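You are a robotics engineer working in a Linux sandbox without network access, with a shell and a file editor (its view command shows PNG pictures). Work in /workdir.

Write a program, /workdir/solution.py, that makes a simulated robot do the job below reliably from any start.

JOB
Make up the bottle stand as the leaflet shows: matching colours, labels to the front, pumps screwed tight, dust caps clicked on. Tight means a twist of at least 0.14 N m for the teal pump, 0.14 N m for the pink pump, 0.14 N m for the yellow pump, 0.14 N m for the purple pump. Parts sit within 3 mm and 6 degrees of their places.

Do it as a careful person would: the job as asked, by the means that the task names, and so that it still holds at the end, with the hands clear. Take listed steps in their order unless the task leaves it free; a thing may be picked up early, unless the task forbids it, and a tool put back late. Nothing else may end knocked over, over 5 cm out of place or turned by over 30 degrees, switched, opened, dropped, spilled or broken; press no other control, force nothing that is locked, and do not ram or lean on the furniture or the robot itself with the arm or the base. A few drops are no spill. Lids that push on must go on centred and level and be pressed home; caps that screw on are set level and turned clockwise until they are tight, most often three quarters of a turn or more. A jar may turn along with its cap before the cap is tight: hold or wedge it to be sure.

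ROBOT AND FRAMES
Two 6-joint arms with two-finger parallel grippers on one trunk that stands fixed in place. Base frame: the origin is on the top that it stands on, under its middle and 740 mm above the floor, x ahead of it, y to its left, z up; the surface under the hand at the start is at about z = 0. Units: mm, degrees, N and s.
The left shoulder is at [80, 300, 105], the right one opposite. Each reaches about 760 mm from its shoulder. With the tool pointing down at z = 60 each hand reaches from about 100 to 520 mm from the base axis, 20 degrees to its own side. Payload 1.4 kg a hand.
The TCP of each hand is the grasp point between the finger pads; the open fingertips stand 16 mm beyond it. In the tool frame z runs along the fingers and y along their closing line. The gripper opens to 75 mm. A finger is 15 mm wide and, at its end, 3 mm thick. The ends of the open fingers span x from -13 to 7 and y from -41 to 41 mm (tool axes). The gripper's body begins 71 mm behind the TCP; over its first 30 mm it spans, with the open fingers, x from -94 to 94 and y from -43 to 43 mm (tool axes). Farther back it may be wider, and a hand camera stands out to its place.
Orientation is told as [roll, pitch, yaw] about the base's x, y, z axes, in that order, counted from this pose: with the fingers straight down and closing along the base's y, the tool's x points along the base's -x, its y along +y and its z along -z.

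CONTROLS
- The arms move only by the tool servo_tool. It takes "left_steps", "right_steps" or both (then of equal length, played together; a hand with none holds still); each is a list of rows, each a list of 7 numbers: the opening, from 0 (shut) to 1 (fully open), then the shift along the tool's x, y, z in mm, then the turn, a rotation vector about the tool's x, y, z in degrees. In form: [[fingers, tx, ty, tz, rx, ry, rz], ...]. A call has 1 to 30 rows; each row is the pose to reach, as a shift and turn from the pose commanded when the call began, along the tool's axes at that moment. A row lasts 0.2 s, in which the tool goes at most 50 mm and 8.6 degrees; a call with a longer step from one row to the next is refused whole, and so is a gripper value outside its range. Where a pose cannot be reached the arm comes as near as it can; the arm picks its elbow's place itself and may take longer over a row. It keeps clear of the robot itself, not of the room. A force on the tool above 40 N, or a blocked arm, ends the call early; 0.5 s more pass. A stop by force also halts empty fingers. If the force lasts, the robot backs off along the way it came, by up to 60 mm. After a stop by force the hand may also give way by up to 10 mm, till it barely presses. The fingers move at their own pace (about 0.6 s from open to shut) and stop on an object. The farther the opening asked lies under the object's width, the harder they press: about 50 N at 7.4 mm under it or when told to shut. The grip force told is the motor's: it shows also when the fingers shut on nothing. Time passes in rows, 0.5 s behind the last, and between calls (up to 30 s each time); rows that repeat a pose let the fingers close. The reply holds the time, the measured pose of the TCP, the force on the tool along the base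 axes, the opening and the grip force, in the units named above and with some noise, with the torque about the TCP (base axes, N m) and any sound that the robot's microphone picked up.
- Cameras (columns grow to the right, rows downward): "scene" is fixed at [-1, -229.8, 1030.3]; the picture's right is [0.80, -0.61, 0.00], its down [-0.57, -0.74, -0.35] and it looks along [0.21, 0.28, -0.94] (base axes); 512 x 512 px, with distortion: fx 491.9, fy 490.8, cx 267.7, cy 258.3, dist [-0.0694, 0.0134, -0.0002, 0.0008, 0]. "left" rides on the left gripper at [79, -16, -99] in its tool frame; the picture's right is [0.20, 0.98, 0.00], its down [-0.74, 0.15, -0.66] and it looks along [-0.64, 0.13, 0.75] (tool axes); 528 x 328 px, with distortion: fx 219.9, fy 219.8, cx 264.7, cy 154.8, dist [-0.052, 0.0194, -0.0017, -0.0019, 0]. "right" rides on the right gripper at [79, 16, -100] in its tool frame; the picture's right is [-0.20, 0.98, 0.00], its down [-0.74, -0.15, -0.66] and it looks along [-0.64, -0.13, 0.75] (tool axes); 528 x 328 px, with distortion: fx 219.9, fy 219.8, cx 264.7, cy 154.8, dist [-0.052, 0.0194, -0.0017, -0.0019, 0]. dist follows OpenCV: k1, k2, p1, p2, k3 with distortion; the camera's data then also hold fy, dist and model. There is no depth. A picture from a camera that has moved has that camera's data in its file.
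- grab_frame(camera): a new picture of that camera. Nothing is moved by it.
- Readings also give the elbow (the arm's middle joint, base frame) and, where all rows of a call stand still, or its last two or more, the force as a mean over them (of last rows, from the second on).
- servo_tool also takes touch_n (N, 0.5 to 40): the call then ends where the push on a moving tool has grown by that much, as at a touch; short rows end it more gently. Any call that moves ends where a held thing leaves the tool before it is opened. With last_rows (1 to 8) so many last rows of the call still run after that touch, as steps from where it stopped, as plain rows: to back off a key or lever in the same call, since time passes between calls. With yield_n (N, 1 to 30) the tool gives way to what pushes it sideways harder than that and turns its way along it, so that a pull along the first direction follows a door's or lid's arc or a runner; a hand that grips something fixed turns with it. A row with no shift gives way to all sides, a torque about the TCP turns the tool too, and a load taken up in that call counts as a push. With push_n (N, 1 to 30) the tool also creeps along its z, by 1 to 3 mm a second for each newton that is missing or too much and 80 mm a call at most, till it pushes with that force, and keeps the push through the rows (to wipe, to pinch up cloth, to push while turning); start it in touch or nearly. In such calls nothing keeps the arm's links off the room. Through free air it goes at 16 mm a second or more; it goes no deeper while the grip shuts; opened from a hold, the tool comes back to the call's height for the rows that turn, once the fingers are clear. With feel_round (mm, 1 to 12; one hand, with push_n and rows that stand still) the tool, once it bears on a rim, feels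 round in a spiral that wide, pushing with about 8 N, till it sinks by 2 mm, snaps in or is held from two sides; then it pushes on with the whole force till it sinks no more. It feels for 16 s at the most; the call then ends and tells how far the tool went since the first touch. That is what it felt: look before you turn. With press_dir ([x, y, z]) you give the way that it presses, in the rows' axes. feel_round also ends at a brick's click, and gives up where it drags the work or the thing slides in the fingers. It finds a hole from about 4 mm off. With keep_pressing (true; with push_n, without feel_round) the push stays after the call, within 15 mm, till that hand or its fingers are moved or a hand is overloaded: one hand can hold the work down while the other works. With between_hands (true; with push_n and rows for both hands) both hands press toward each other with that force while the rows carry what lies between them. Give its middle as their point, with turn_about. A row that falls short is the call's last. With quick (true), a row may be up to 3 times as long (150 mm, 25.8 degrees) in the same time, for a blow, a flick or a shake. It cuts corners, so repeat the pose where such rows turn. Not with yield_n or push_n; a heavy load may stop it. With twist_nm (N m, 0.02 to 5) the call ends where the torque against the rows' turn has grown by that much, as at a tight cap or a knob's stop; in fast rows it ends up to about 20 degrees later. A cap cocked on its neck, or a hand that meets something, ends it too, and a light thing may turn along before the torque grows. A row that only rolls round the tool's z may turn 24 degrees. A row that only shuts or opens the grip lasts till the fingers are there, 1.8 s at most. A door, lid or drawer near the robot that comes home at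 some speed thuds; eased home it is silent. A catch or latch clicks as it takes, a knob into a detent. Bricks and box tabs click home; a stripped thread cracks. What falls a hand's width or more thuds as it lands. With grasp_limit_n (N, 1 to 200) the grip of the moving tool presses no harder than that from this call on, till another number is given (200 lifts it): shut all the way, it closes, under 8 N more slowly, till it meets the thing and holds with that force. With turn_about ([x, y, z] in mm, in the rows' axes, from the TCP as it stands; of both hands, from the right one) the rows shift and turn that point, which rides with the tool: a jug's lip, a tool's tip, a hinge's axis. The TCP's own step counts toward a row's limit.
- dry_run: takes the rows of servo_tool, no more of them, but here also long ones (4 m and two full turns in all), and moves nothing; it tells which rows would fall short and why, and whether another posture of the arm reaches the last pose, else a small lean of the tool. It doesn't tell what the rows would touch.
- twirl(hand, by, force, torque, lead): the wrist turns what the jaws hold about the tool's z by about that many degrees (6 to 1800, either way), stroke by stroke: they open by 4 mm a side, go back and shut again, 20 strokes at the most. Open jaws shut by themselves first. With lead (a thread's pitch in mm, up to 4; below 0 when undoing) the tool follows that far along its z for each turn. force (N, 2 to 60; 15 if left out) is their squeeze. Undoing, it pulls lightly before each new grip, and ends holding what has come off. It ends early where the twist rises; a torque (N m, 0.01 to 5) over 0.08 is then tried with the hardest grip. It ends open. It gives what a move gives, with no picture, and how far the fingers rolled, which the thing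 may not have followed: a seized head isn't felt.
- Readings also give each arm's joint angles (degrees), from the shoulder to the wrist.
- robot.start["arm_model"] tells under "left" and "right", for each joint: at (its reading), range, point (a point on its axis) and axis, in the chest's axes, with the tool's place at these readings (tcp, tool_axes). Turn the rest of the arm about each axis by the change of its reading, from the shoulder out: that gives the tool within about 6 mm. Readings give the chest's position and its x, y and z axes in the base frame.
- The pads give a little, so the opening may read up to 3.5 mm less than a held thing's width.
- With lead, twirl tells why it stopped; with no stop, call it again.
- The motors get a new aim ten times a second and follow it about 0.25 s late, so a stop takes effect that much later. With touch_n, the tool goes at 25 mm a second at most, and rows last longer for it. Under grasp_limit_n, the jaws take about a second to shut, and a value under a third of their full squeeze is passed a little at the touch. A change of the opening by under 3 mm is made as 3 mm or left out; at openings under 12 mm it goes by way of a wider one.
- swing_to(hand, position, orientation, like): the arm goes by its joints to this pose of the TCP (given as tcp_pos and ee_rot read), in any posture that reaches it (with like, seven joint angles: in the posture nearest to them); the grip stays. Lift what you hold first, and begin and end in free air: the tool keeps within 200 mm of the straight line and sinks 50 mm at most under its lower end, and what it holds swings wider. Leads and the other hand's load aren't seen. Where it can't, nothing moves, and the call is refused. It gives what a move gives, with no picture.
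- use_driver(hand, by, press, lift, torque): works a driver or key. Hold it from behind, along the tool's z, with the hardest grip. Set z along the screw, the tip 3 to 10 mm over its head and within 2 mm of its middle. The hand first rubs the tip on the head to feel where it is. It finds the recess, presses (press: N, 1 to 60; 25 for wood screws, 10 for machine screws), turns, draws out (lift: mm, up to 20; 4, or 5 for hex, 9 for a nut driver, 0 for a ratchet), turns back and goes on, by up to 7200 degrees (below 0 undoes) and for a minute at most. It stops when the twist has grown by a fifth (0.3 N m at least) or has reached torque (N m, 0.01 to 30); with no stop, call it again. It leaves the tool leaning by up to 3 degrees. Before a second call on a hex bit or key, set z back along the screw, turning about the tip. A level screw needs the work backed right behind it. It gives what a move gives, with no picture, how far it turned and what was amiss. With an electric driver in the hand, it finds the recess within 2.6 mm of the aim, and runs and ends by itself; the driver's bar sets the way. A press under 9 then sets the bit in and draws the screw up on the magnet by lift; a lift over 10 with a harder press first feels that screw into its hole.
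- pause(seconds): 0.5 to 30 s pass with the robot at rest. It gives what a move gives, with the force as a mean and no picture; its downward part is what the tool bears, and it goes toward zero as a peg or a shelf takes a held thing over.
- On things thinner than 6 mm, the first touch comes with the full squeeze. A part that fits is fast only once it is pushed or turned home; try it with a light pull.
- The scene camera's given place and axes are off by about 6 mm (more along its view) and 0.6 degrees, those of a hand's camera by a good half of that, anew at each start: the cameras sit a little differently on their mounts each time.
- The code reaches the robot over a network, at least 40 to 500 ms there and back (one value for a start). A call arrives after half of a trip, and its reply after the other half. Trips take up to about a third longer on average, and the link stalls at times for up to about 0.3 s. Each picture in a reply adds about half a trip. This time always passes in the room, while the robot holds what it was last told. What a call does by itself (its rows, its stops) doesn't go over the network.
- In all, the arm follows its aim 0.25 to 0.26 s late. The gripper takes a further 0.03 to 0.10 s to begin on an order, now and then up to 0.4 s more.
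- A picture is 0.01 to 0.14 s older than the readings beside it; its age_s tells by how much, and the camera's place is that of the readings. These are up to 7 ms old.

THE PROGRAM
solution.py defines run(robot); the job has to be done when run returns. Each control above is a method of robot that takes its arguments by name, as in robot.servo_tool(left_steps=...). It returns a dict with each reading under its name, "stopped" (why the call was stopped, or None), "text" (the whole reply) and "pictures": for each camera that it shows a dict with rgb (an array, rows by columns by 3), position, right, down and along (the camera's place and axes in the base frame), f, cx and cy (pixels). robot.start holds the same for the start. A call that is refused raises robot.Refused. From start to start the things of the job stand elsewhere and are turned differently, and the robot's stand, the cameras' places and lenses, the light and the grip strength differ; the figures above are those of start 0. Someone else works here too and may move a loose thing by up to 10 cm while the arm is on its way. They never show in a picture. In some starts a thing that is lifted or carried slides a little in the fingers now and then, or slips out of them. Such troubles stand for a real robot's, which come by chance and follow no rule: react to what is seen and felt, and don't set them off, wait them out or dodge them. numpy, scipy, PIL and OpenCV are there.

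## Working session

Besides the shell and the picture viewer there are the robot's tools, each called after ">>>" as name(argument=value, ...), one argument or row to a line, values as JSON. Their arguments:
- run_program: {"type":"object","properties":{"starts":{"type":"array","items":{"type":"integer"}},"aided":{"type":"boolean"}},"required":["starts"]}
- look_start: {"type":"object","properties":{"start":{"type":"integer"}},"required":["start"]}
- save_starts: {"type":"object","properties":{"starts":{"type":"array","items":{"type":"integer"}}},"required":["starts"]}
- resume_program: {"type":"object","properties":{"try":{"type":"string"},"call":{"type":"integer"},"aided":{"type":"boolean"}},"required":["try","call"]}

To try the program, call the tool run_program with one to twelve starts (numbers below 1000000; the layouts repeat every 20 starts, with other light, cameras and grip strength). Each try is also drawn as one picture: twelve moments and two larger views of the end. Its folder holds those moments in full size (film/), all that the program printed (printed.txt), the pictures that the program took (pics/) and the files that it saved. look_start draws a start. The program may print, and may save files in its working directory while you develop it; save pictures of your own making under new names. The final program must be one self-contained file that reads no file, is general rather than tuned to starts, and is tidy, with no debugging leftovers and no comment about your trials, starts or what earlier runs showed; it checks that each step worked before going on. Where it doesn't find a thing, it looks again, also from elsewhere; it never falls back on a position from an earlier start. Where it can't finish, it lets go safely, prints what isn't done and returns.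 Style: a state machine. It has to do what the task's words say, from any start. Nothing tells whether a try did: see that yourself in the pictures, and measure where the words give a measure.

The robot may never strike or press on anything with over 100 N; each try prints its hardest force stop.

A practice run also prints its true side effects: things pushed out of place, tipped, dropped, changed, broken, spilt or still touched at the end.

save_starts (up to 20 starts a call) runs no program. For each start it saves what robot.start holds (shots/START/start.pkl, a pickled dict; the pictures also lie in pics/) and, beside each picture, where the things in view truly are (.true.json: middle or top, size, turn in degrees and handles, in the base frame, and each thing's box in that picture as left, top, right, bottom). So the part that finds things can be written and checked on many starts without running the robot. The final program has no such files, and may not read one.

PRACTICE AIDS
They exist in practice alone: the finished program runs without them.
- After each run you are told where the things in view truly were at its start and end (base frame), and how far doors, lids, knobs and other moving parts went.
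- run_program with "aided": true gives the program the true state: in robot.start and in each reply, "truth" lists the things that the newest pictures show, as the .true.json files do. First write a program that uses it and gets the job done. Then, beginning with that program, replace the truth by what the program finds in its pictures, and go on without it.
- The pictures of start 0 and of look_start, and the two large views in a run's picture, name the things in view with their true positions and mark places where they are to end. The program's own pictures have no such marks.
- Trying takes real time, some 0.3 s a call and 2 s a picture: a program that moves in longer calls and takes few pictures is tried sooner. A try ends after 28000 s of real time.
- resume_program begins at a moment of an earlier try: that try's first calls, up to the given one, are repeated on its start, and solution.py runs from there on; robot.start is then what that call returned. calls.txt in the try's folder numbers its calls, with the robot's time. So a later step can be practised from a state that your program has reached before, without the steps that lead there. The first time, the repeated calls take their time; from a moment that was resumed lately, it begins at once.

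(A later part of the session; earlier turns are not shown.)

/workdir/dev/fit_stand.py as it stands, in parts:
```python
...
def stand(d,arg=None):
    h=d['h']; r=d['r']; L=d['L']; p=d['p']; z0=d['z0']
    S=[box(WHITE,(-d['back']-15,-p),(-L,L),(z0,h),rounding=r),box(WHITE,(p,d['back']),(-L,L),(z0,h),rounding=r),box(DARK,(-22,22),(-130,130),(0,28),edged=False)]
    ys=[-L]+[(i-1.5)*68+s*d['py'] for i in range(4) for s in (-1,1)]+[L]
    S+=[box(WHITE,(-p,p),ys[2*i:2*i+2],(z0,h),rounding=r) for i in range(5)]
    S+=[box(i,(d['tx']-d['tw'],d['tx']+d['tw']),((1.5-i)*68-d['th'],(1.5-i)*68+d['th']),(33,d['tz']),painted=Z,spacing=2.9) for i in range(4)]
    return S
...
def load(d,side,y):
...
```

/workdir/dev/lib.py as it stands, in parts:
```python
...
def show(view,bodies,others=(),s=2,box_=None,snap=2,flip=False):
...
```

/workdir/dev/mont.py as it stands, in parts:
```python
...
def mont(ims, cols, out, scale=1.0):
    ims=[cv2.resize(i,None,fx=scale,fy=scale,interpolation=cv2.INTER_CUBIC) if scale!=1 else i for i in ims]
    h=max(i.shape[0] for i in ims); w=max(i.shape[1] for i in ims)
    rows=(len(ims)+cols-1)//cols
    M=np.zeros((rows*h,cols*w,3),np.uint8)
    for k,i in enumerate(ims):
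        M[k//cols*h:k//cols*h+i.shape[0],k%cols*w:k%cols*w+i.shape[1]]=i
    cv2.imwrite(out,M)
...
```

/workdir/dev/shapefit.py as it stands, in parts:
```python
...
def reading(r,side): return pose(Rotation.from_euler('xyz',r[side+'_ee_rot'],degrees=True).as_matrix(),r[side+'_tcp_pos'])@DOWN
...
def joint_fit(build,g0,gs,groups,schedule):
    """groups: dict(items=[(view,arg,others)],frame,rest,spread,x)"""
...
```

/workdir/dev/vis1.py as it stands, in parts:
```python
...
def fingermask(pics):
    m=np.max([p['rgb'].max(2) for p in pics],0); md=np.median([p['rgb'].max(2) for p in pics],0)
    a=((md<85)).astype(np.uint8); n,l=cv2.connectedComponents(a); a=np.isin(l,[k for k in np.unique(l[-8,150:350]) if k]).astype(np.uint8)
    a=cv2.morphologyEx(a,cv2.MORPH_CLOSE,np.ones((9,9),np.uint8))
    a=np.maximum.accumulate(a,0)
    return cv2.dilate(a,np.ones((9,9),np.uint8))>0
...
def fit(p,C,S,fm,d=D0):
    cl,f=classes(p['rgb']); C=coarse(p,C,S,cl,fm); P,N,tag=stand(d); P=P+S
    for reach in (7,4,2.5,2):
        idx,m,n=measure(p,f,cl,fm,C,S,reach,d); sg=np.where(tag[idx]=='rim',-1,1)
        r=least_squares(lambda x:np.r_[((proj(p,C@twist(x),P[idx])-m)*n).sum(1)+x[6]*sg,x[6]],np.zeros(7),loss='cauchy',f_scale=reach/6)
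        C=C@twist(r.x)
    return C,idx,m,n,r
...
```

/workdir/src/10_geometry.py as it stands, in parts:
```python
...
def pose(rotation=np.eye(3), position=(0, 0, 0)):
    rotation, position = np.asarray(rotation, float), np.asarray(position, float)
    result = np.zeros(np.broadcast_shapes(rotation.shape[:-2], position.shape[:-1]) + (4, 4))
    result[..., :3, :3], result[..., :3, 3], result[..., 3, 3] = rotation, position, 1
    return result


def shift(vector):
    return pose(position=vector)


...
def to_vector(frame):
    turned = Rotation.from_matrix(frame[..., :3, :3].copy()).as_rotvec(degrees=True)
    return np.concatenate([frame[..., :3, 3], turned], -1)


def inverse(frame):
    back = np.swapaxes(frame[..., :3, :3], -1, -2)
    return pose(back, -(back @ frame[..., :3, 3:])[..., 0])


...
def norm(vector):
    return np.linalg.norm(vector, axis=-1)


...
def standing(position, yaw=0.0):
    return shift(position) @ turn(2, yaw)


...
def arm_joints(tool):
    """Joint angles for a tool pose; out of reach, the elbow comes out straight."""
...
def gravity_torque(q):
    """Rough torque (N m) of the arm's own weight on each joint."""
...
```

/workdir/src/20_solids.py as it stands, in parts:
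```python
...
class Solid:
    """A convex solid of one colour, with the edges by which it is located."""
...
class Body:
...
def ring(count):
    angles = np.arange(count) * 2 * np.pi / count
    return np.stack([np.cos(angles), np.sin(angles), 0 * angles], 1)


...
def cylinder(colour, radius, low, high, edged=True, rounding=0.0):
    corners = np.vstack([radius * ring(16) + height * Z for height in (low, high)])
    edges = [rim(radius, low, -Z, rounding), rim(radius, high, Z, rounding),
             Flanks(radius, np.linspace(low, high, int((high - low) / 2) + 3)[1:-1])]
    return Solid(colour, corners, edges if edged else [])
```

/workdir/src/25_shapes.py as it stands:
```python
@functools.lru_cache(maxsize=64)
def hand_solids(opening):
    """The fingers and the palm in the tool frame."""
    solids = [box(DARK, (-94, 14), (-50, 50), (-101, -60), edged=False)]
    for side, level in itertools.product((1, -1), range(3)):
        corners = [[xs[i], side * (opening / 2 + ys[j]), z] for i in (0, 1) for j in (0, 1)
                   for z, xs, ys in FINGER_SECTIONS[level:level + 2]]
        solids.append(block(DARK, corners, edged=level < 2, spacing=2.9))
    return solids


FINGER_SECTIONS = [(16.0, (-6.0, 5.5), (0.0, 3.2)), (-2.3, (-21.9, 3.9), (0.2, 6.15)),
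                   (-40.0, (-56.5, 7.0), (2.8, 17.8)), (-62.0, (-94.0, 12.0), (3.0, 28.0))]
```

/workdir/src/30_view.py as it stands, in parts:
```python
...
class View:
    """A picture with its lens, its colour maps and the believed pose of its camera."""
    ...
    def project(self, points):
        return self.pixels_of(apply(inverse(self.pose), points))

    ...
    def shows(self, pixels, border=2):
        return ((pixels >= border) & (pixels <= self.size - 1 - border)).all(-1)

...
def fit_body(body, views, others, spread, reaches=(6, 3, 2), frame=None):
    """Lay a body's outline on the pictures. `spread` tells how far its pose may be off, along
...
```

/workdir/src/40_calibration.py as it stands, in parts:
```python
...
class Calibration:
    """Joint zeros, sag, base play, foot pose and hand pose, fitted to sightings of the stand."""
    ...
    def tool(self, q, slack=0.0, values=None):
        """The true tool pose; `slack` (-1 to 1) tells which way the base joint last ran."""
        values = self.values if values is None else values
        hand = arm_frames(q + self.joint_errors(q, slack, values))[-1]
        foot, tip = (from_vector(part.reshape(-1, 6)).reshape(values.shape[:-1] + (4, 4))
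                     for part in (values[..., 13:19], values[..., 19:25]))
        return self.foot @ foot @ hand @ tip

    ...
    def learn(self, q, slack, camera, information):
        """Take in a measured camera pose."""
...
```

View /workdir/tmp/a.png

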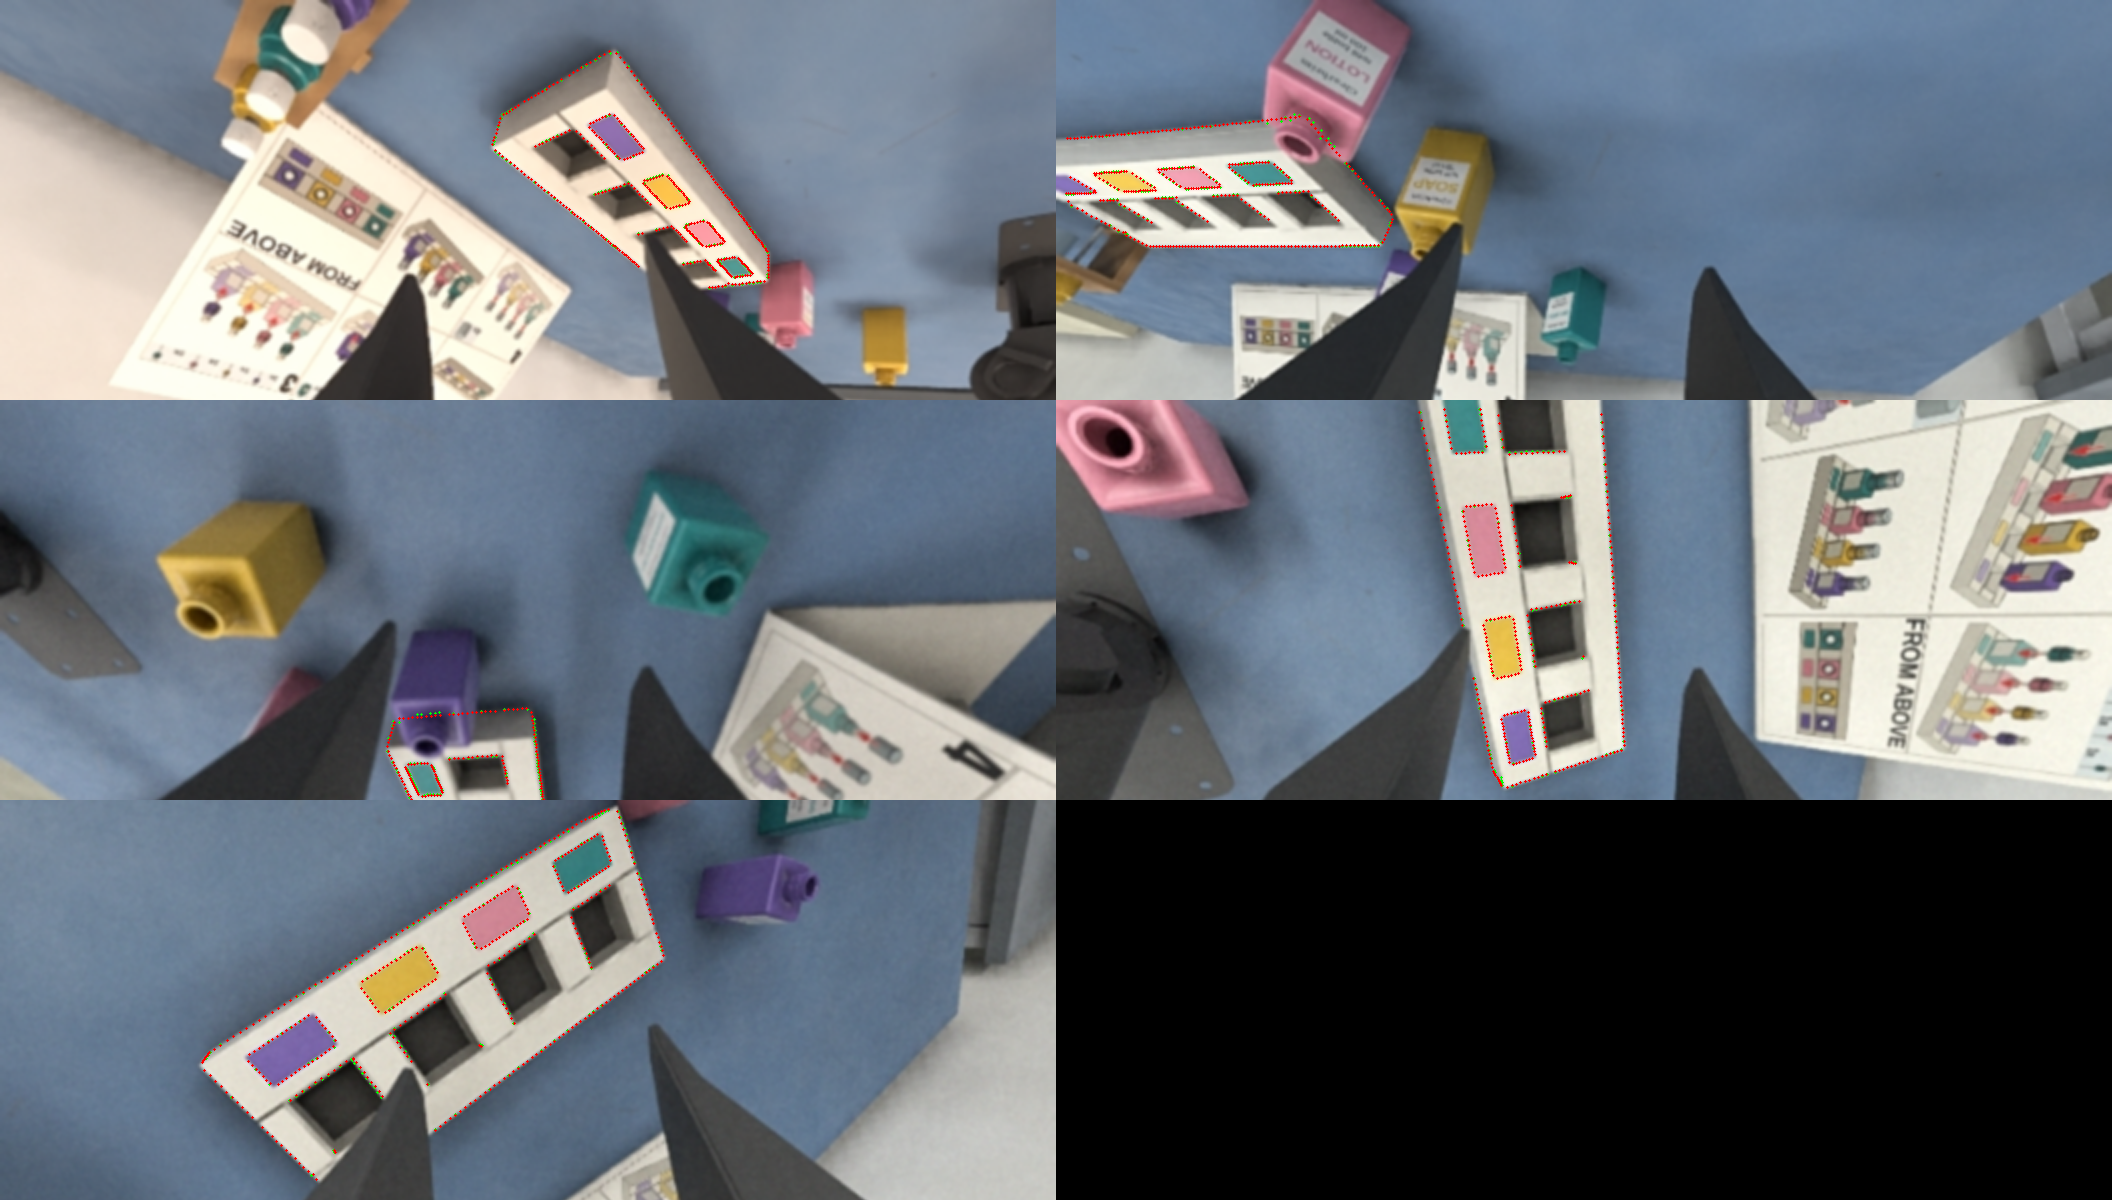

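```bash
cd /workdir/dev && cat > t4.py <<'E'
from fit_stand import *
import os
if not os.path.exists('/workdir/tmp/standposes.pkl'):
    P={}
    for d,y in (('003_start0',50),('003_start5',0),('003_start12',0),('003_start9',300),('004_start20',50)):
        for side in ('left','right'):
            if (y,side)==(300,'right'): continue
            it,mount,foot=load('/workdir/runs/'+d,side,y); it=it[:22]; fm=vis1.fingermask([i['p'] for i in it]); S=np.array([320,y,0.])
            P[d,side,y]=[vis1.fit(i['p'],View(i['p']).pose,S,fm)[0] for i in it]
    pickle.dump(P,open('/workdir/tmp/standposes.pkl','wb'))
P=pickle.load(open('/workdir/tmp/standposes.pkl','rb'))
gam=float(sys.argv[1]); low=int(sys.argv[2])
def stand2(d,a=None):
    S=stand(d)
    if not low:
        for s in S:
            for e in s.edges:
                k=e.points[:,2]>20; e.points,e.face,e.side=e.points[k],e.face[k],e.side[k]
    return S
groups=[];arms=[]
for (d,side,y),Cs in P.items():
    it,mount,foot=load('/workdir/runs/'+d,side,y); S=np.array([320,y,0.]); mine=[]
    st=pickle.load(open('/workdir/runs/'+d+'/log.pkl','rb'))[0]
    oth=[Body([box(DARK,(-21,21),(-21,21),(0,72),edged=False),cylinder(DARK,12,70,87)],standing(t['centre'][:2]+[0],t['yaw'])) for t in st['truth'] if 'refill' in t['name']]
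    for i,C in zip(it,Cs):
        v=View(i['p']); v.pose=C; v.robot_parts=[Body(hand_solids(75),v.pose@inverse(mount))]
        v.image=cv2.GaussianBlur((np.asarray(i['p']["rgb"], np.float32) / 255)**gam, (0, 0), 0.7)
        mine.append(dict(items=[(v,0,oth)],frame=v.pose,rest=inverse(v.pose)@shift(S),spread=np.array([20]*3+[5]*3),x=np.zeros(6),S=S,i=i))
    groups+=mine; arms.append((d,side,mount,foot,mine))
d=joint_fit(stand2,g0,{'*':2,'h':.001,'tz':.0001},groups,[3,2,2,2]); EE=[]
for name,side,mount,foot,mine in arms:
    cal=Calibration(foot,mount); Cs=[]
    for G in mine:
        v=G['items'][0][0]; f=fit_body(Body(stand2(d),G['pose']),[v],G['items'][0][2],[20]*3+[5]*3,(2,),v.pose); C=shift(G['S'])@inverse(f.pose)@v.pose; Cs.append(C); cal.learn(G['i']['q'],G['i']['slack'],C,f.information)
    E=[]
    for G,C in zip(mine,Cs):
        M=cal.tool(G['i']['q'],G['i']['slack'])@mount; S=shift(G['S']+[0,0,80]); E.append(to_vector(inverse(S)@M@inverse(C)@S))
    EE+=E; print(cal.values[[7,8,9,10,15,16,17,19,20,21]])
print(gam,low,np.median(np.abs(EE),0)*1.48,np.sqrt(np.mean(np.square(EE),0)))
E
python t4.py 1 1; (python t4.py 1 0 | sed -n '1,2p;$p' & python t4.py 2.2 0 ; wait);  python t4.py 2.2 1 | sed -n '1,2p;$p'
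```

```text
n 73962 med 0.103 in 0.978
h=34.00(0.00) r=2.15(0.05) L=140.79(0.02) p=21.33(0.02) py=21.27(0.02) z0=2.02(0.05) back=45.68(0.02) tx=-42.05(0.02) tw=9.96(0.01) th=20.02(0.01) tz=34.20(0.00)
[ 0.03  0.25  0.15  1.65  4.62  0.44  0.2   0.26  0.01 -0.52]
[ 0.04  0.28  0.15  1.72  1.1   0.02 -0.16  0.9   0.22 -0.78]
[ 0.03  0.19  0.19  1.43  1.91  0.01 -0.71  0.82  0.13 -0.51]
[ 0.03  0.28  0.11  1.48  0.42 -0.16 -0.23  0.81  0.03 -0.61]
[ 0.03  0.19  0.28  1.54 -1.01  0.26  0.07  0.68  0.06 -0.79]
[ 0.04  0.24  0.18  1.43  1.01  0.    0.03  0.73  0.14 -0.64]
[ 0.03  0.22  0.22  1.41 -2.28 -0.09 -0.94  0.54  0.1  -0.86]
[ 0.02  0.2   0.18  1.51  5.09  0.45  0.03  0.61  0.07 -0.5 ]
[ 0.04  0.27  0.16  1.72  0.79  0.04 -0.2   0.88  0.2  -0.85]
1.0 1 [0.43 0.34 0.44 0.13 0.2  0.11] [0.45 0.55 0.69 0.18 0.35 0.11]
n 63314 med 0.09 in 0.985
h=34.00(0.00) r=1.80(0.06) L=140.79(0.03) p=22.01(0.03) py=21.65(0.02) z0=0.72(2.00) back=45.58(0.02) tx=-42.13(0.02) tw=10.16(0.01) th=20.22(0.01) tz=34.20(0.00)
[ 0.02  0.23  0.12  1.63  3.73  0.51 -0.    0.57 -0.03 -0.62]
[ 0.03  0.28  0.15  1.68 -0.25  0.03 -0.44  0.86  0.24 -0.76]
[ 0.03  0.16  0.22  1.45  1.07 -0.01 -0.93  0.87  0.15 -0.6 ]
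[ 0.03  0.28  0.1   1.5  -0.66 -0.15 -0.57  0.8   0.04 -0.64]
[ 0.03  0.21  0.27  1.62 -2.24  0.26 -0.28  0.86  0.03 -0.92]
[ 0.04  0.24  0.15  1.44 -0.26 -0.01 -0.31  0.74  0.13 -0.75]
[ 0.03  0.17  0.27  1.44 -3.09 -0.11 -1.2   0.61  0.06 -0.94]
[ 0.02  0.17  0.19  1.5   3.93  0.43 -0.2   0.61  0.06 -0.63]
[ 0.04  0.26  0.17  1.7  -0.43  0.05 -0.49  0.82  0.21 -0.86]
2.2 0 [0.43 0.37 0.58 0.15 0.18 0.11] [0.49 0.65 0.71 0.18 0.22 0.11]
n 62135 med 0.098 in 0.986
h=34.00(0.00) r=2.45(0.06) L=141.13(0.03) p=21.28(0.02) py=21.09(0.02) z0=0.89(2.00) back=45.87(0.02) tx=-42.14(0.02) tw=9.97(0.01) th=20.02(0.01) tz=34.20(0.00)
1.0 0 [0.41 0.39 0.63 0.14 0.22 0.12] [0.51 0.77 0.7  0.18 0.26 0.11]
n 74778 med 0.095 in 0.975
h=34.00(0.00) r=1.61(0.05) L=140.55(0.02) p=22.03(0.02) py=21.79(0.02) z0=2.38(0.05) back=45.43(0.02) tx=-42.06(0.02) tw=10.16(0.01) th=20.21(0.01) tz=34.20(0.00)
2.2 1 [0.41 0.33 0.41 0.11 0.2  0.1 ] [0.45 0.6  0.77 0.19 0.33 0.1 ]
```

```bash
cd /workdir/dev && cat >> ../src/25_shapes.py <<'E'
POCKET_PITCH, POCKET_HALF, STAND_TOP = 68.0, 21.3, 34.0


def stand_solids():
    """The stand about the middle of its pocket row; the colour tabs lie toward -x."""
    half, heights, style = POCKET_HALF, (2.0, STAND_TOP), {"rounding": 2.15}
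    middles = [(1.5 - colour) * POCKET_PITCH for colour in SET_COLOURS]
    walls = np.sort([-140.8, 140.8] + [y + end for y in middles for end in (-half, half)])
    return ([box(WHITE, xs, walls[[0, -1]], heights, **style) for xs in ((-60.7, -half), (half, 45.7))]
            + [box(WHITE, (-half, half), ys, heights, **style) for ys in walls.reshape(-1, 2)]
            + [box(DARK, (-22, 22), (-130, 130), (0, 28), edged=False)]
            + [box(colour, (-52.05, -32.05), (y - 20, y + 20), (33, 34.2), painted=Z, spacing=2.9)
               for colour, y in zip(SET_COLOURS, middles)])


E
cat > calib.py <<'E'
from fit_stand import *
def calibrated(d,side,y):
    P=pickle.load(open('/workdir/tmp/standposes.pkl','rb'))[d,side,y]
    it,mount,foot=load('/workdir/runs/'+d,side,y); S=shift([320,y,0.]); cal=Calibration(foot,mount); st=stand_solids()
    for i,C in zip(it,P):
        v=View(i['p']); v.pose=C; v.robot_parts=[Body(hand_solids(75),v.pose@inverse(mount))]
        f=fit_body(Body(st,S),[v],[],[20]*3+[5]*3,(3,2,2),v.pose); cal.learn(i['q'],i['slack'],S@inverse(f.pose)@v.pose,f.information)
    V=[]
    for i in it:
        v=View(i['p']); T=cal.tool(i['q'],i['slack']); v.pose=T@mount; v.robot_parts=[Body(hand_solids(round(i['o'])),T)]; V.append(v)
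    return V
if __name__=='__main__':
    L=calibrated('004_start20','left',50); R=calibrated('004_start20','right',50)
    def crop(v,p,r):
        c=v.project(np.array(p,float)); c=np.clip(c,r,v.size-r).astype(int); im=v.image[c[1]-r:c[1]+r,c[0]-r:c[0]+r,::-1][::-1,::-1]
        return cv2.resize((im*255).astype(np.uint8),(450,450),interpolation=cv2.INTER_CUBIC)
    mont([crop(L[k],[256,238,60],70) for k in (22,23,26,27)]+[crop(R[k],[279,-226,90],50) for k in (23,24,25,27)]+[crop(R[k],[269,-408,16],50) for k in (30,33,34)]+[crop(R[25],[306,-226,50],160)],4,'/workdir/tmp/a.png')
E
python calib.py
```

```text
(no output)
```

View /workdir/tmp/a.png

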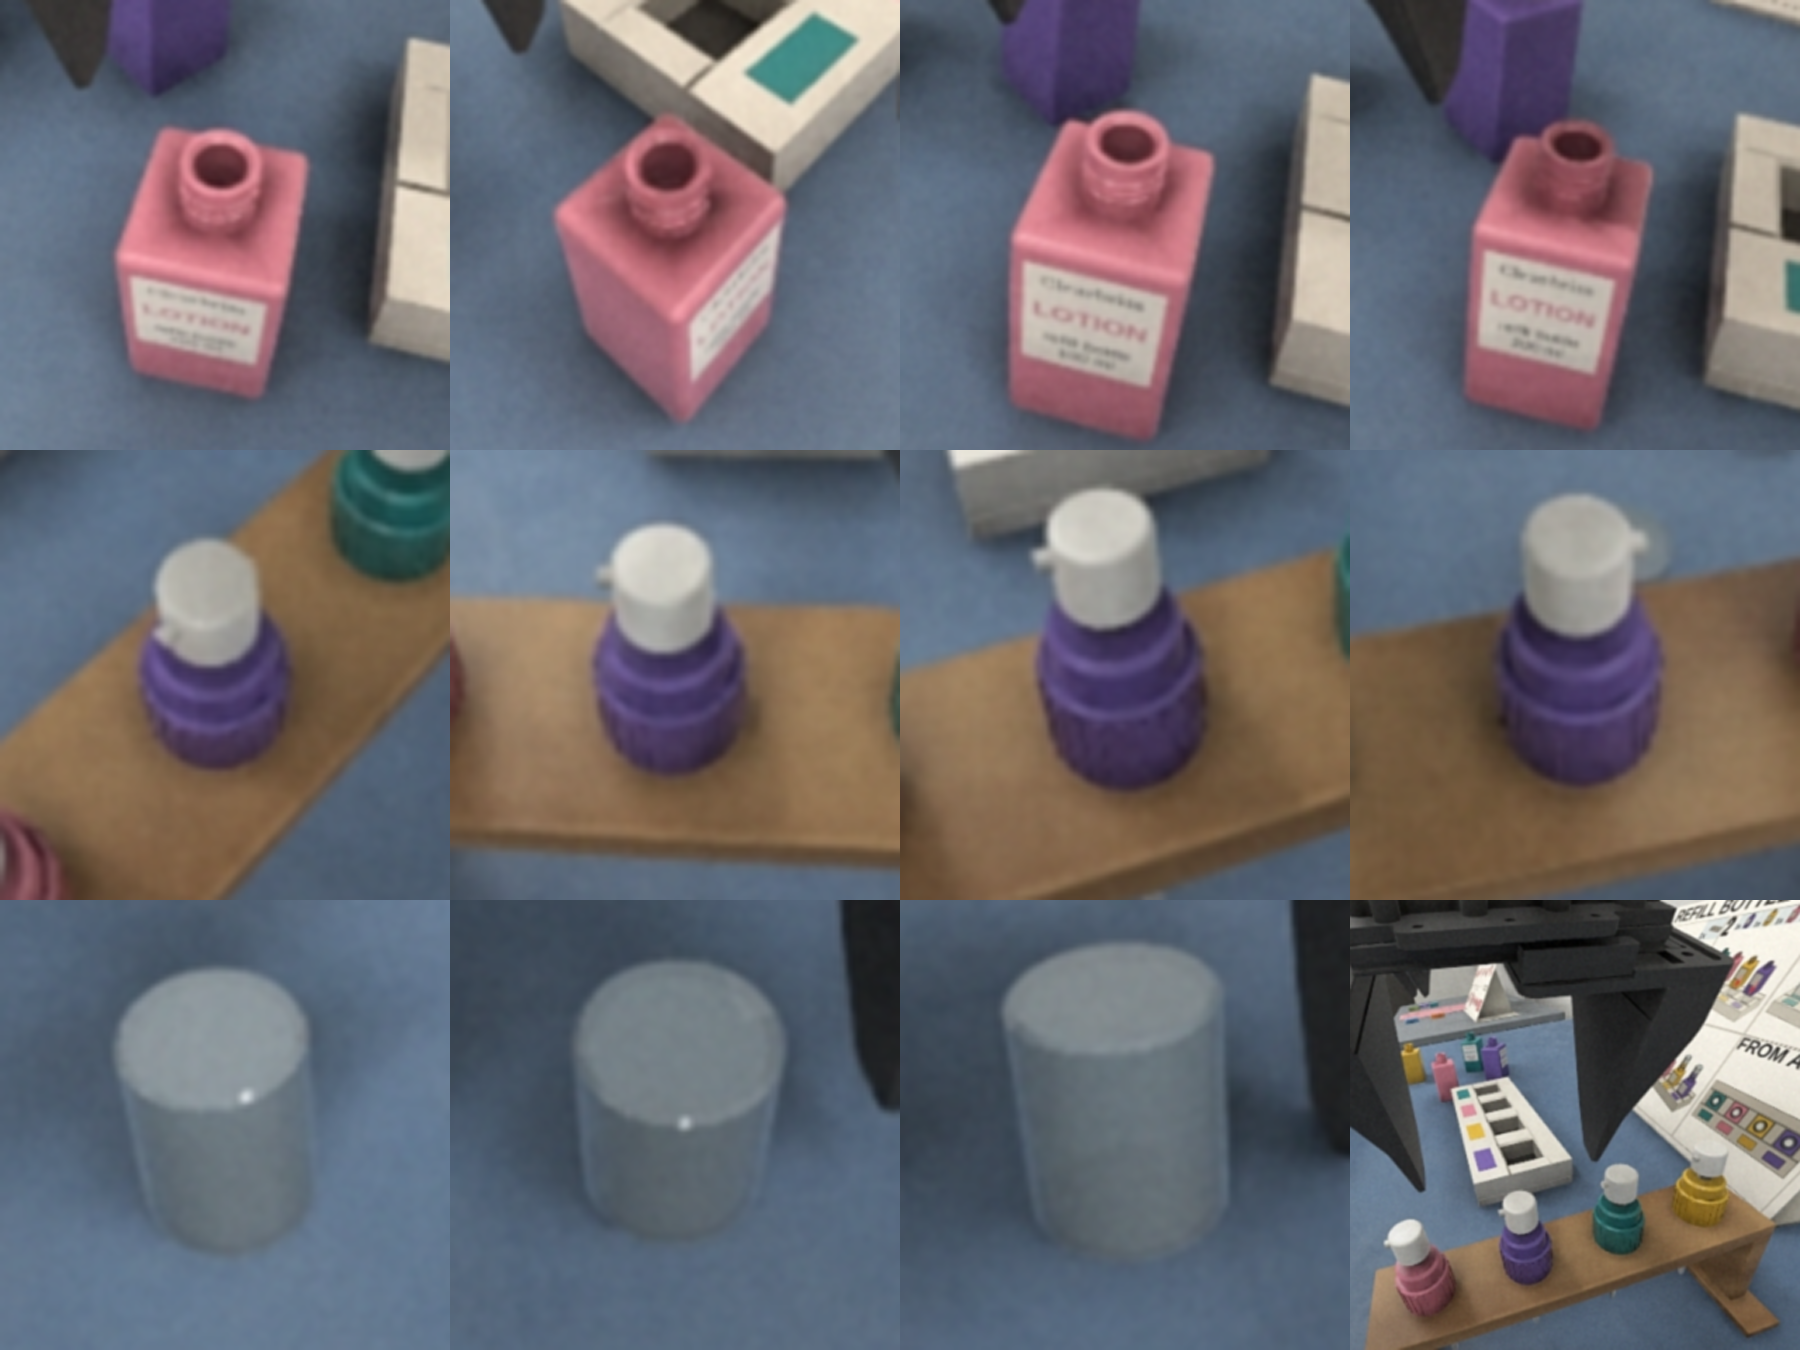

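```bash
cd /workdir/dev && cat > fit_parts.py <<'E'
from calib import *
L=calibrated('004_start20','left',50); R=calibrated('004_start20','right',50)
def disc(colour,r,z): return Solid(colour,np.vstack([r*ring(16)+h*Z for h in (z-1,z+.1)]),[rim(r,z,Z,painted=True)])
def bottle(d,c):
    w=d['w']
    return [box(c,(-w,w),(-w,w),(d['z0'],d['hb']),rounding=d['r']),cylinder(c,d['rn'],d['hb'],d['top'],rounding=.5),disc(DARK,d['rh'],d['top']),box(WHITE,(-w-.1,-w+1),(-d['lw'],d['lw']),(d['l0'],d['l1']),painted=-X,spacing=3.3)]
def pump(d,c):
    return [cylinder(c,d['r0'],d['z0'],d['z1'],rounding=.5),cylinder(c,d['r1'],d['z1'],d['z2'],rounding=.5),cylinder(c,d['r2'],d['z2'],d['z3'],edged=False),Solid(WHITE,cylinder(WHITE,d['rh'],d['z4'],d['z5']).corners,cylinder(WHITE,d['rh'],d['z4'],d['z5'],rounding=d['rr']).edges)]
def cap(d,c):
    s=cylinder(GREY,d['r'],d['z0'],d['h']); s.edges[1]=rim(d['r'],d['h'],Z,painted=True); return [s]
def holder(d,c):
    return [box(WOOD,(-d['L'],d['L']),(-d['w'],d['w']),(d['z0'],d['z1']),rounding=1)]+[box(WOOD,sorted((s*d['a0'],s*d['a1'])),(-d['lw'],d['lw']),(d['f'],d['z0']),rounding=1) for s in (1,-1)]+[box(WOOD,sorted((s*d['b0'],s*d['b1'])),(-d['fw'],d['fw']),(0,d['f']),rounding=1) for s in (1,-1)]
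def groups(V,P,c,others=(),sp=(.5,.5,.5,.1,.1,.1)):
    return [dict(items=[(v,c,list(others))],frame=P,rest=np.eye(4),spread=np.array(sp),x=np.zeros(6)) for v in V if norm(v.pose[:3,3]-P[:3,3])<290 and v.shows(v.project(P[:3,3]))]
def go(build,d,places,V,others=(),sched=(4,3,2,2,2,2),k=(0,-1,-2),bx=60):
    G=[]
    for c,P in places:
        P0=P; P=fit_body(Body(build(d,c),P),[v for v in V if norm(v.pose[:3,3]-P[:3,3])<290],list(others),[2,2,0,0,0,2]).pose; print(to_vector(inverse(P0)@P)); G+=groups(V,P,c,others)
    d=joint_fit(build,d,{'*':2},G,sched)
    return [cv2.resize(show(G[i]['items'][0][0],[Body(build(d,G[i]['items'][0][1]),G[i]['pose'])],others,s=4,box_=bx,flip=True),(450,450),interpolation=cv2.INTER_AREA) for i in k]
im=go(bottle,dict(w=20,z0=1,hb=71,r=2.5,rn=10,top=86,rh=7,lw=16,l0=27,l1=64),[(PINK,standing([256,238,0],2)),(PURPLE,standing([363,287,0],144)),(TEAL,standing([330,377,0],65))],L[22:],k=(0,1,18),bx=70)
pp=[(c,standing([x,-226,76])) for c,x in ((PINK,224),(PURPLE,279),(TEAL,334),(YELLOW,389))]
dp=dict(r0=13.3,z0=0,z1=17,r1=11,z2=24.5,r2=7,z3=28,rh=8,z4=33.5,z5=47,rr=1)
im+=go(pump,dp,pp,R[22:28],k=(7,8,15),bx=45)
im+=go(cap,dict(r=13.5,z0=0,h=33),[(0,standing([269,-408,0]))],R[28:],k=(2,-2,-3),bx=45)
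im+=go(holder,dict(L=115,w=25,z0=69,z1=76,a0=107,a1=115,lw=24,f=5,b0=100,b1=121,fw=45),[(0,standing([306.5,-226,0]))],R[:28],others=[Body(pump(dp,c),P) for c,P in pp],k=(-1,-3,-4),bx=160)
mont(im,4,'/workdir/tmp/a.png')
E
python fit_parts.py
```

```text
[-0.64  1.04  0.    0.    0.   -0.83]
[ 0.89 -0.9  -0.   -0.   -0.    0.66]
[1.61 1.17 0.   0.   0.   0.  ]
n 2404 med 0.183 in 0.925
w=20.07(0.05) z0=0.58(0.29) hb=70.98(0.21) r=3.01(0.22) rn=10.27(0.07) top=86.22(0.18) rh=6.11(0.02) lw=16.17(0.04) l0=28.41(0.26) l1=65.34(0.22)
[-1.04 -0.01  0.    0.    0.    1.41]
[-0.49 -0.04  0.    0.    0.   -2.58]
[-0.16 -0.38  0.    0.    0.   -3.01]
[ 0.06 -0.39 -0.    0.    0.    0.41]
n 2347 med 0.232 in 0.819
r0=13.83(0.03) z0=0.41(0.22) z1=18.31(0.25) r1=12.21(0.08) z2=23.15(0.30) r2=7.00(2.00) z3=28.00(2.00) rh=8.23(0.03) z4=32.90(0.32) z5=47.59(0.31) rr=1.11(0.42)
[-0.08 -0.3   0.    0.   -0.    0.52]
n 531 med 0.244 in 0.827
r=13.69(0.04) z0=1.93(0.43) h=33.94(0.33)
[-1.96 -0.36  0.    0.   -0.   -0.12]
n 943 med 0.158 in 0.912
L=115.62(0.21) w=25.25(0.07) z0=66.54(0.38) z1=76.59(0.33) a0=106.81(1.99) a1=115.29(0.39) lw=25.27(0.18) f=6.43(0.62) b0=99.68(0.16) b1=120.91(0.41) fw=44.76(0.15)
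```

View /workdir/tmp/a.png

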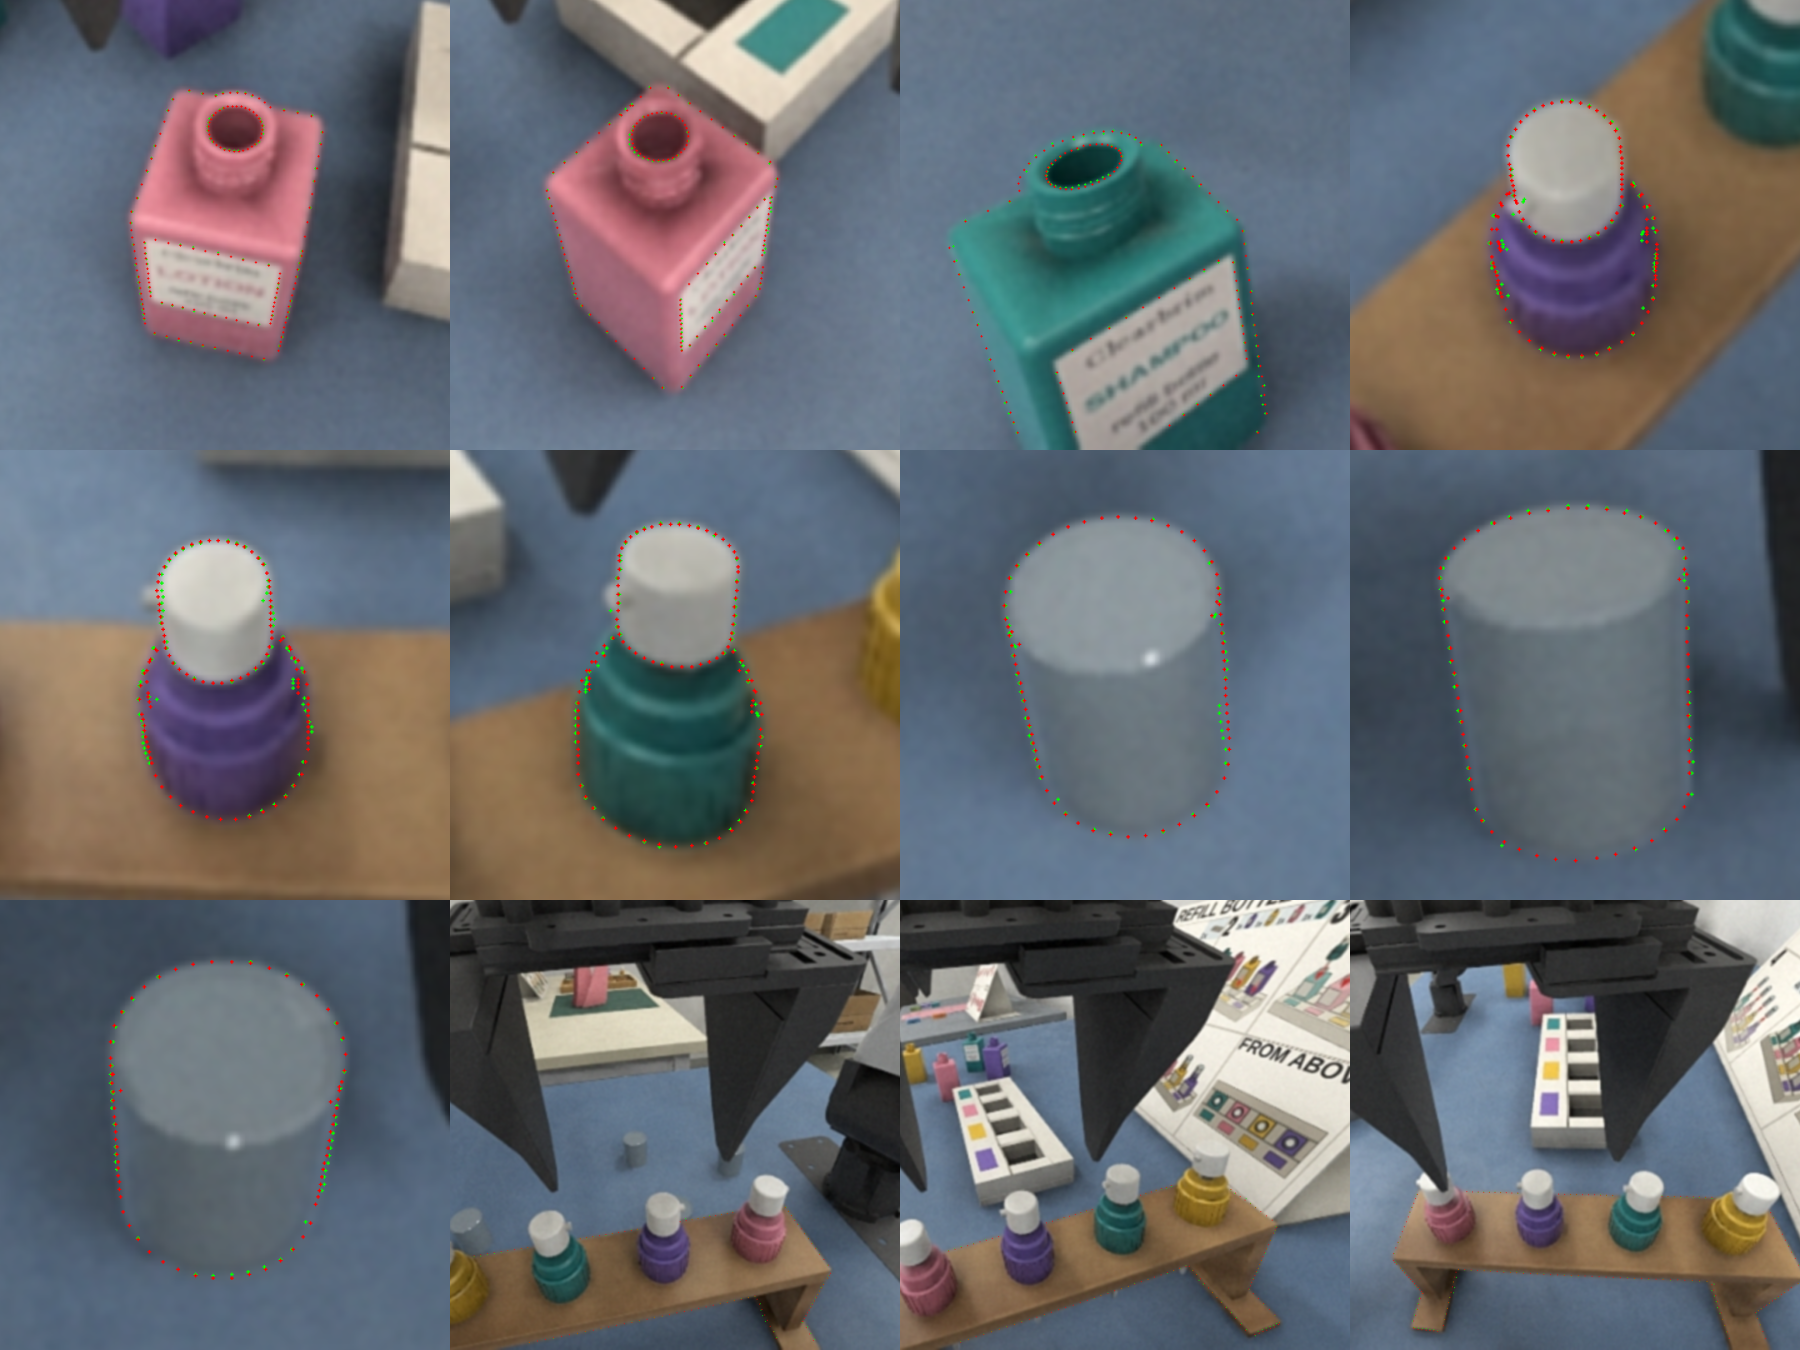

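```bash
cd /workdir && head -32 runs/004_start20/printed.txt; cd dev; cat > t5.py <<'E'
from fit_stand import *
for d in ('004_start20','003_start5'):
  start,log=pickle.load(open('/workdir/runs/'+d+'/log.pkl','rb'))
  for side in ('left','right'):
    foot=np.array([60,300 if side=='left' else -300,0.]); qo=None; A=[]
    for k,sd,G,r in log:
        if k=='go' and sd==side:
            q=arm_joints(shift(-foot)@reading(r,side)); c=arm_joints(shift(-foot)@G)
            if qo is not None: A.append((c-qo,q-c,gravity_torque(q)))
            qo=q
    A=np.array(A)
    for j in range(6):
        up=A[:,0,j]>4; dn=A[:,0,j]<-4
        print(d,side,j,'up %.2f %.2f  down %.2f %.2f'%(A[up,1,j].mean(),A[up,1,j].std(),A[dn,1,j].mean(),A[dn,1,j].std()))
print(r['text'] if 'text' in r else ''); print([r for k,sd,G,r in log if k=='go'][5]['text'])
E
python t5.py
```

```text
left 22
settle [ 0.  -0.6  1.1 -0.4 -0.3 -0.5]
pause [ 0.  -0.6  1.1 -0.4 -0.3 -0.5]
pause [ 0.  -0.6  1.1 -0.4 -0.3 -0.5]
0.2 [ 0.1 -0.2  0.7 -0.2 -0.2 -0.3] 77.8 [-0.9, 0.8, -1.7]
0.4 [0.4 0.3 0.6 0.2 0.3 0.4] 78.7 [0.9, 0.4, 1.1]
0.6 [0.4 0.3 0.6 0.2 0.3 0.4] 79.6 [-0.9, 1.2, -1.2]
0.8 [0.6 0.5 0.9 0.4 0.5 0.5] 80.6 [0.2, -0.3, -0.2]
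1.0 [0.7 0.7 1.  0.6 0.6 0.5] 81.5 [0.3, 0.1, 0.9]
1.2 [1.1 0.9 1.3 0.8 1.1 1.1] 82.4 [0.5, 0.6, 0.2]
1.0 [1.  0.8 1.3 0.7 1.  1.1] 83.3 [-0.5, -0.5, 0.4]
0.8 [0.9 0.8 1.3 0.7 1.  1.1] 84.3 [0.2, -0.1, -1.3]
0.6 [0.9 0.8 1.1 0.6 0.9 0.7] 85.2 [0.1, -0.3, -0.3]
0.4 [0.7 0.7 0.8 0.5 0.8 0.7] 86.1 [-0.3, -0.4, -0.7]
0.2 [0.4 0.7 0.4 0.4 0.8 0.6] 87.0 [-0.5, -0.7, 0.0]
-0.0 [0.1 0.3 0.1 0.1 0.1 0.1] 87.9 [-2.2, 1.2, -0.9]
-0.2 [0.  0.1 0.1 0.  0.1 0.1] 88.8 [-0.1, 0.0, -0.9]
-0.4 [-0.2 -0.2  0.1 -0.3  0.   0. ] 89.8 [-0.1, -0.2, -2.1]
-0.6 [-0.5 -0.6 -0.1 -0.6 -0.3 -0.5] 90.7 [-0.1, -0.6, 0.2]
-0.8 [-0.5 -0.5 -0.5 -0.6 -0.3 -0.5] 91.6 [-2.6, 1.6, -2.8]
-1.0 [-0.6 -0.6 -0.8 -0.7 -0.4 -0.5] 92.5 [0.2, -0.3, -1.2]
-1.2 [-1.2 -0.9 -0.9 -1.  -1.2 -1.2] 93.6 [-0.1, -0.1, -0.5]
0.0 [-0.3 -0.3 -0.2 -0.4 -0.1 -0.1] 94.5 [-1.1, 1.6, -0.7]
0.1 [-0.1 -0.4  0.2 -0.4  0.  -0.1] 95.4 [0.6, 0.4, -0.2]
0.2 [ 0.2 -0.2  0.2 -0.2  0.1  0.1] 96.4 [-0.7, -0.2, 0.6]
0.3 [0.2 0.  0.2 0.  0.1 0. ] 97.3 [1.1, 0.7, 0.0]
0.2 [0.  0.1 0.2 0.2 0.1 0. ] 98.2 [1.3, -1.4, 1.1]
0.1 [0.2 0.2 0.2 0.2 0.1 0.1] 99.2 [-1.0, 1.1, -0.8]
0.0 [0.  0.2 0.1 0.  0.1 0. ] 100.1 [1.0, -0.2, 0.5]
-0.1 [0.  0.2 0.1 0.1 0.  0. ] 101.0 [0.1, 0.6, -0.2]
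right 22
settle [ 0.4 -0.4  0.9 -0.7  0.4  0.5]
004_start20 left 0 up -0.23 0.12  down 0.11 0.21
004_start20 left 1 up -0.26 0.20  down 0.18 0.20
004_start20 left 2 up -0.12 0.18  down 0.51 0.36
004_start20 left 3 up -0.29 0.25  down 0.10 0.22
004_start20 left 4 up -0.24 0.28  down 0.26 0.16
004_start20 left 5 up -0.21 0.28  down 0.23 0.31
004_start20 right 0 up -0.24 0.14  down 0.13 0.29
004_start20 right 1 up -0.26 0.14  down 0.42 0.18
004_start20 right 2 up -0.43 0.17  down 0.27 0.22
004_start20 right 3 up -0.19 0.19  down 0.32 0.15
004_start20 right 4 up -0.22 0.21  down 0.39 0.15
004_start20 right 5 up -0.16 0.22  down 0.31 0.20
003_start5 left 0 up -0.08 0.25  down 0.29 0.20
003_start5 left 1 up -0.18 0.23  down 0.31 0.11
003_start5 left 2 up -0.21 0.26  down 0.20 0.25
003_start5 left 3 up -0.08 0.17  down 0.17 0.23
003_start5 left 4 up -0.36 0.15  down 0.23 0.19
003_start5 left 5 up -0.22 0.31  down 0.16 0.30
003_start5 right 0 up -0.15 0.11  down 0.15 0.24
003_start5 right 1 up -0.29 0.18  down 0.32 0.32
003_start5 right 2 up -0.41 0.33  down 0.22 0.30
003_start5 right 3 up -0.06 0.20  down 0.26 0.19
003_start5 right 4 up -0.22 0.11  down 0.29 0.20
003_start5 right 5 up -0.22 0.27  down 0.40 0.23
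time_s: 232.0
left_tcp_pos: [236.1, 363.8, 184.0]
left_ee_rot: [-0.3, -19.9, 20.1]
left_ft_force: [-0.6, 0.7, -0.4]
left_mean force: [0.1, -0.19, 0.05]
left_torque: [0.02, -0.01, 0.03]
left_opening: 75.1
left_finger_force: 0.2
left_joint angles: [-20.2, -25.1, 0.0, 110.2, 75.1, 89.7, 0.0]
left_elbow: [-26.1, 267.9, 343.8]
right_tcp_pos: [237.9, -364.7, 184.9]
right_ee_rot: [0.0, -20.3, -19.6]
right_ft_force: [1.0, -0.6, 0.6]
right_mean force: [0.84, -0.41, 1.35]
right_torque: [0.02, 0.03, 0.01]
right_opening: 74.8
right_finger_force: 0.1
right_joint angles: [-19.9, -25.0, 0.0, 110.0, 74.7, 89.9, -0.3]
right_elbow: [-25.9, -268.9, 344.0]
right joints allow a turn about the tool's z of: [130.0, -130.0]
chest position: [0.1, 0.0, 105.1]
chest axes: [[1.0, 0.0, 0.0], [0.0, 1.0, 0.0], [0.0, 0.0, 1.0]]
time_s: 13.7
left_tcp_pos: [228.0, 158.3, 161.6]
left_ee_rot: [-28.6, -1.7, 13.7]
left_ft_force: [-0.6, -0.7, 0.8]
left_mean force: [0.84, -0.47, 0.85]
left_torque: [0.02, -0.01, -0.03]
left_opening: 75.1
left_finger_force: 0.1
left_joint angles: [16.4, -21.3, 0.0, 118.5, 66.2, 66.4, 33.1]
left_elbow: [-13.0, 320.8, 351.0]
right_tcp_pos: [239.3, -364.8, 185.6]
right_ee_rot: [-0.1, -19.5, -19.7]
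right_ft_force: [0.8, 0.1, 0.5]
right_mean force: [0.99, 0.29, 1.05]
right_torque: [-0.01, -0.01, 0.04]
right_opening: 75.1
right_finger_force: 0.0
right_joint angles: [-19.8, -24.0, 0.0, 109.1, 75.4, 90.1, 0.0]
right_elbow: [-22.0, -270.1, 345.9]
left joints allow a turn about the tool's z of: [170.0, -90.0]
chest position: [0.1, 0.0, 105.1]
chest axes: [[1.0, 0.0, 0.0], [0.0, 1.0, 0.0], [0.0, 0.0, 1.0]]
```

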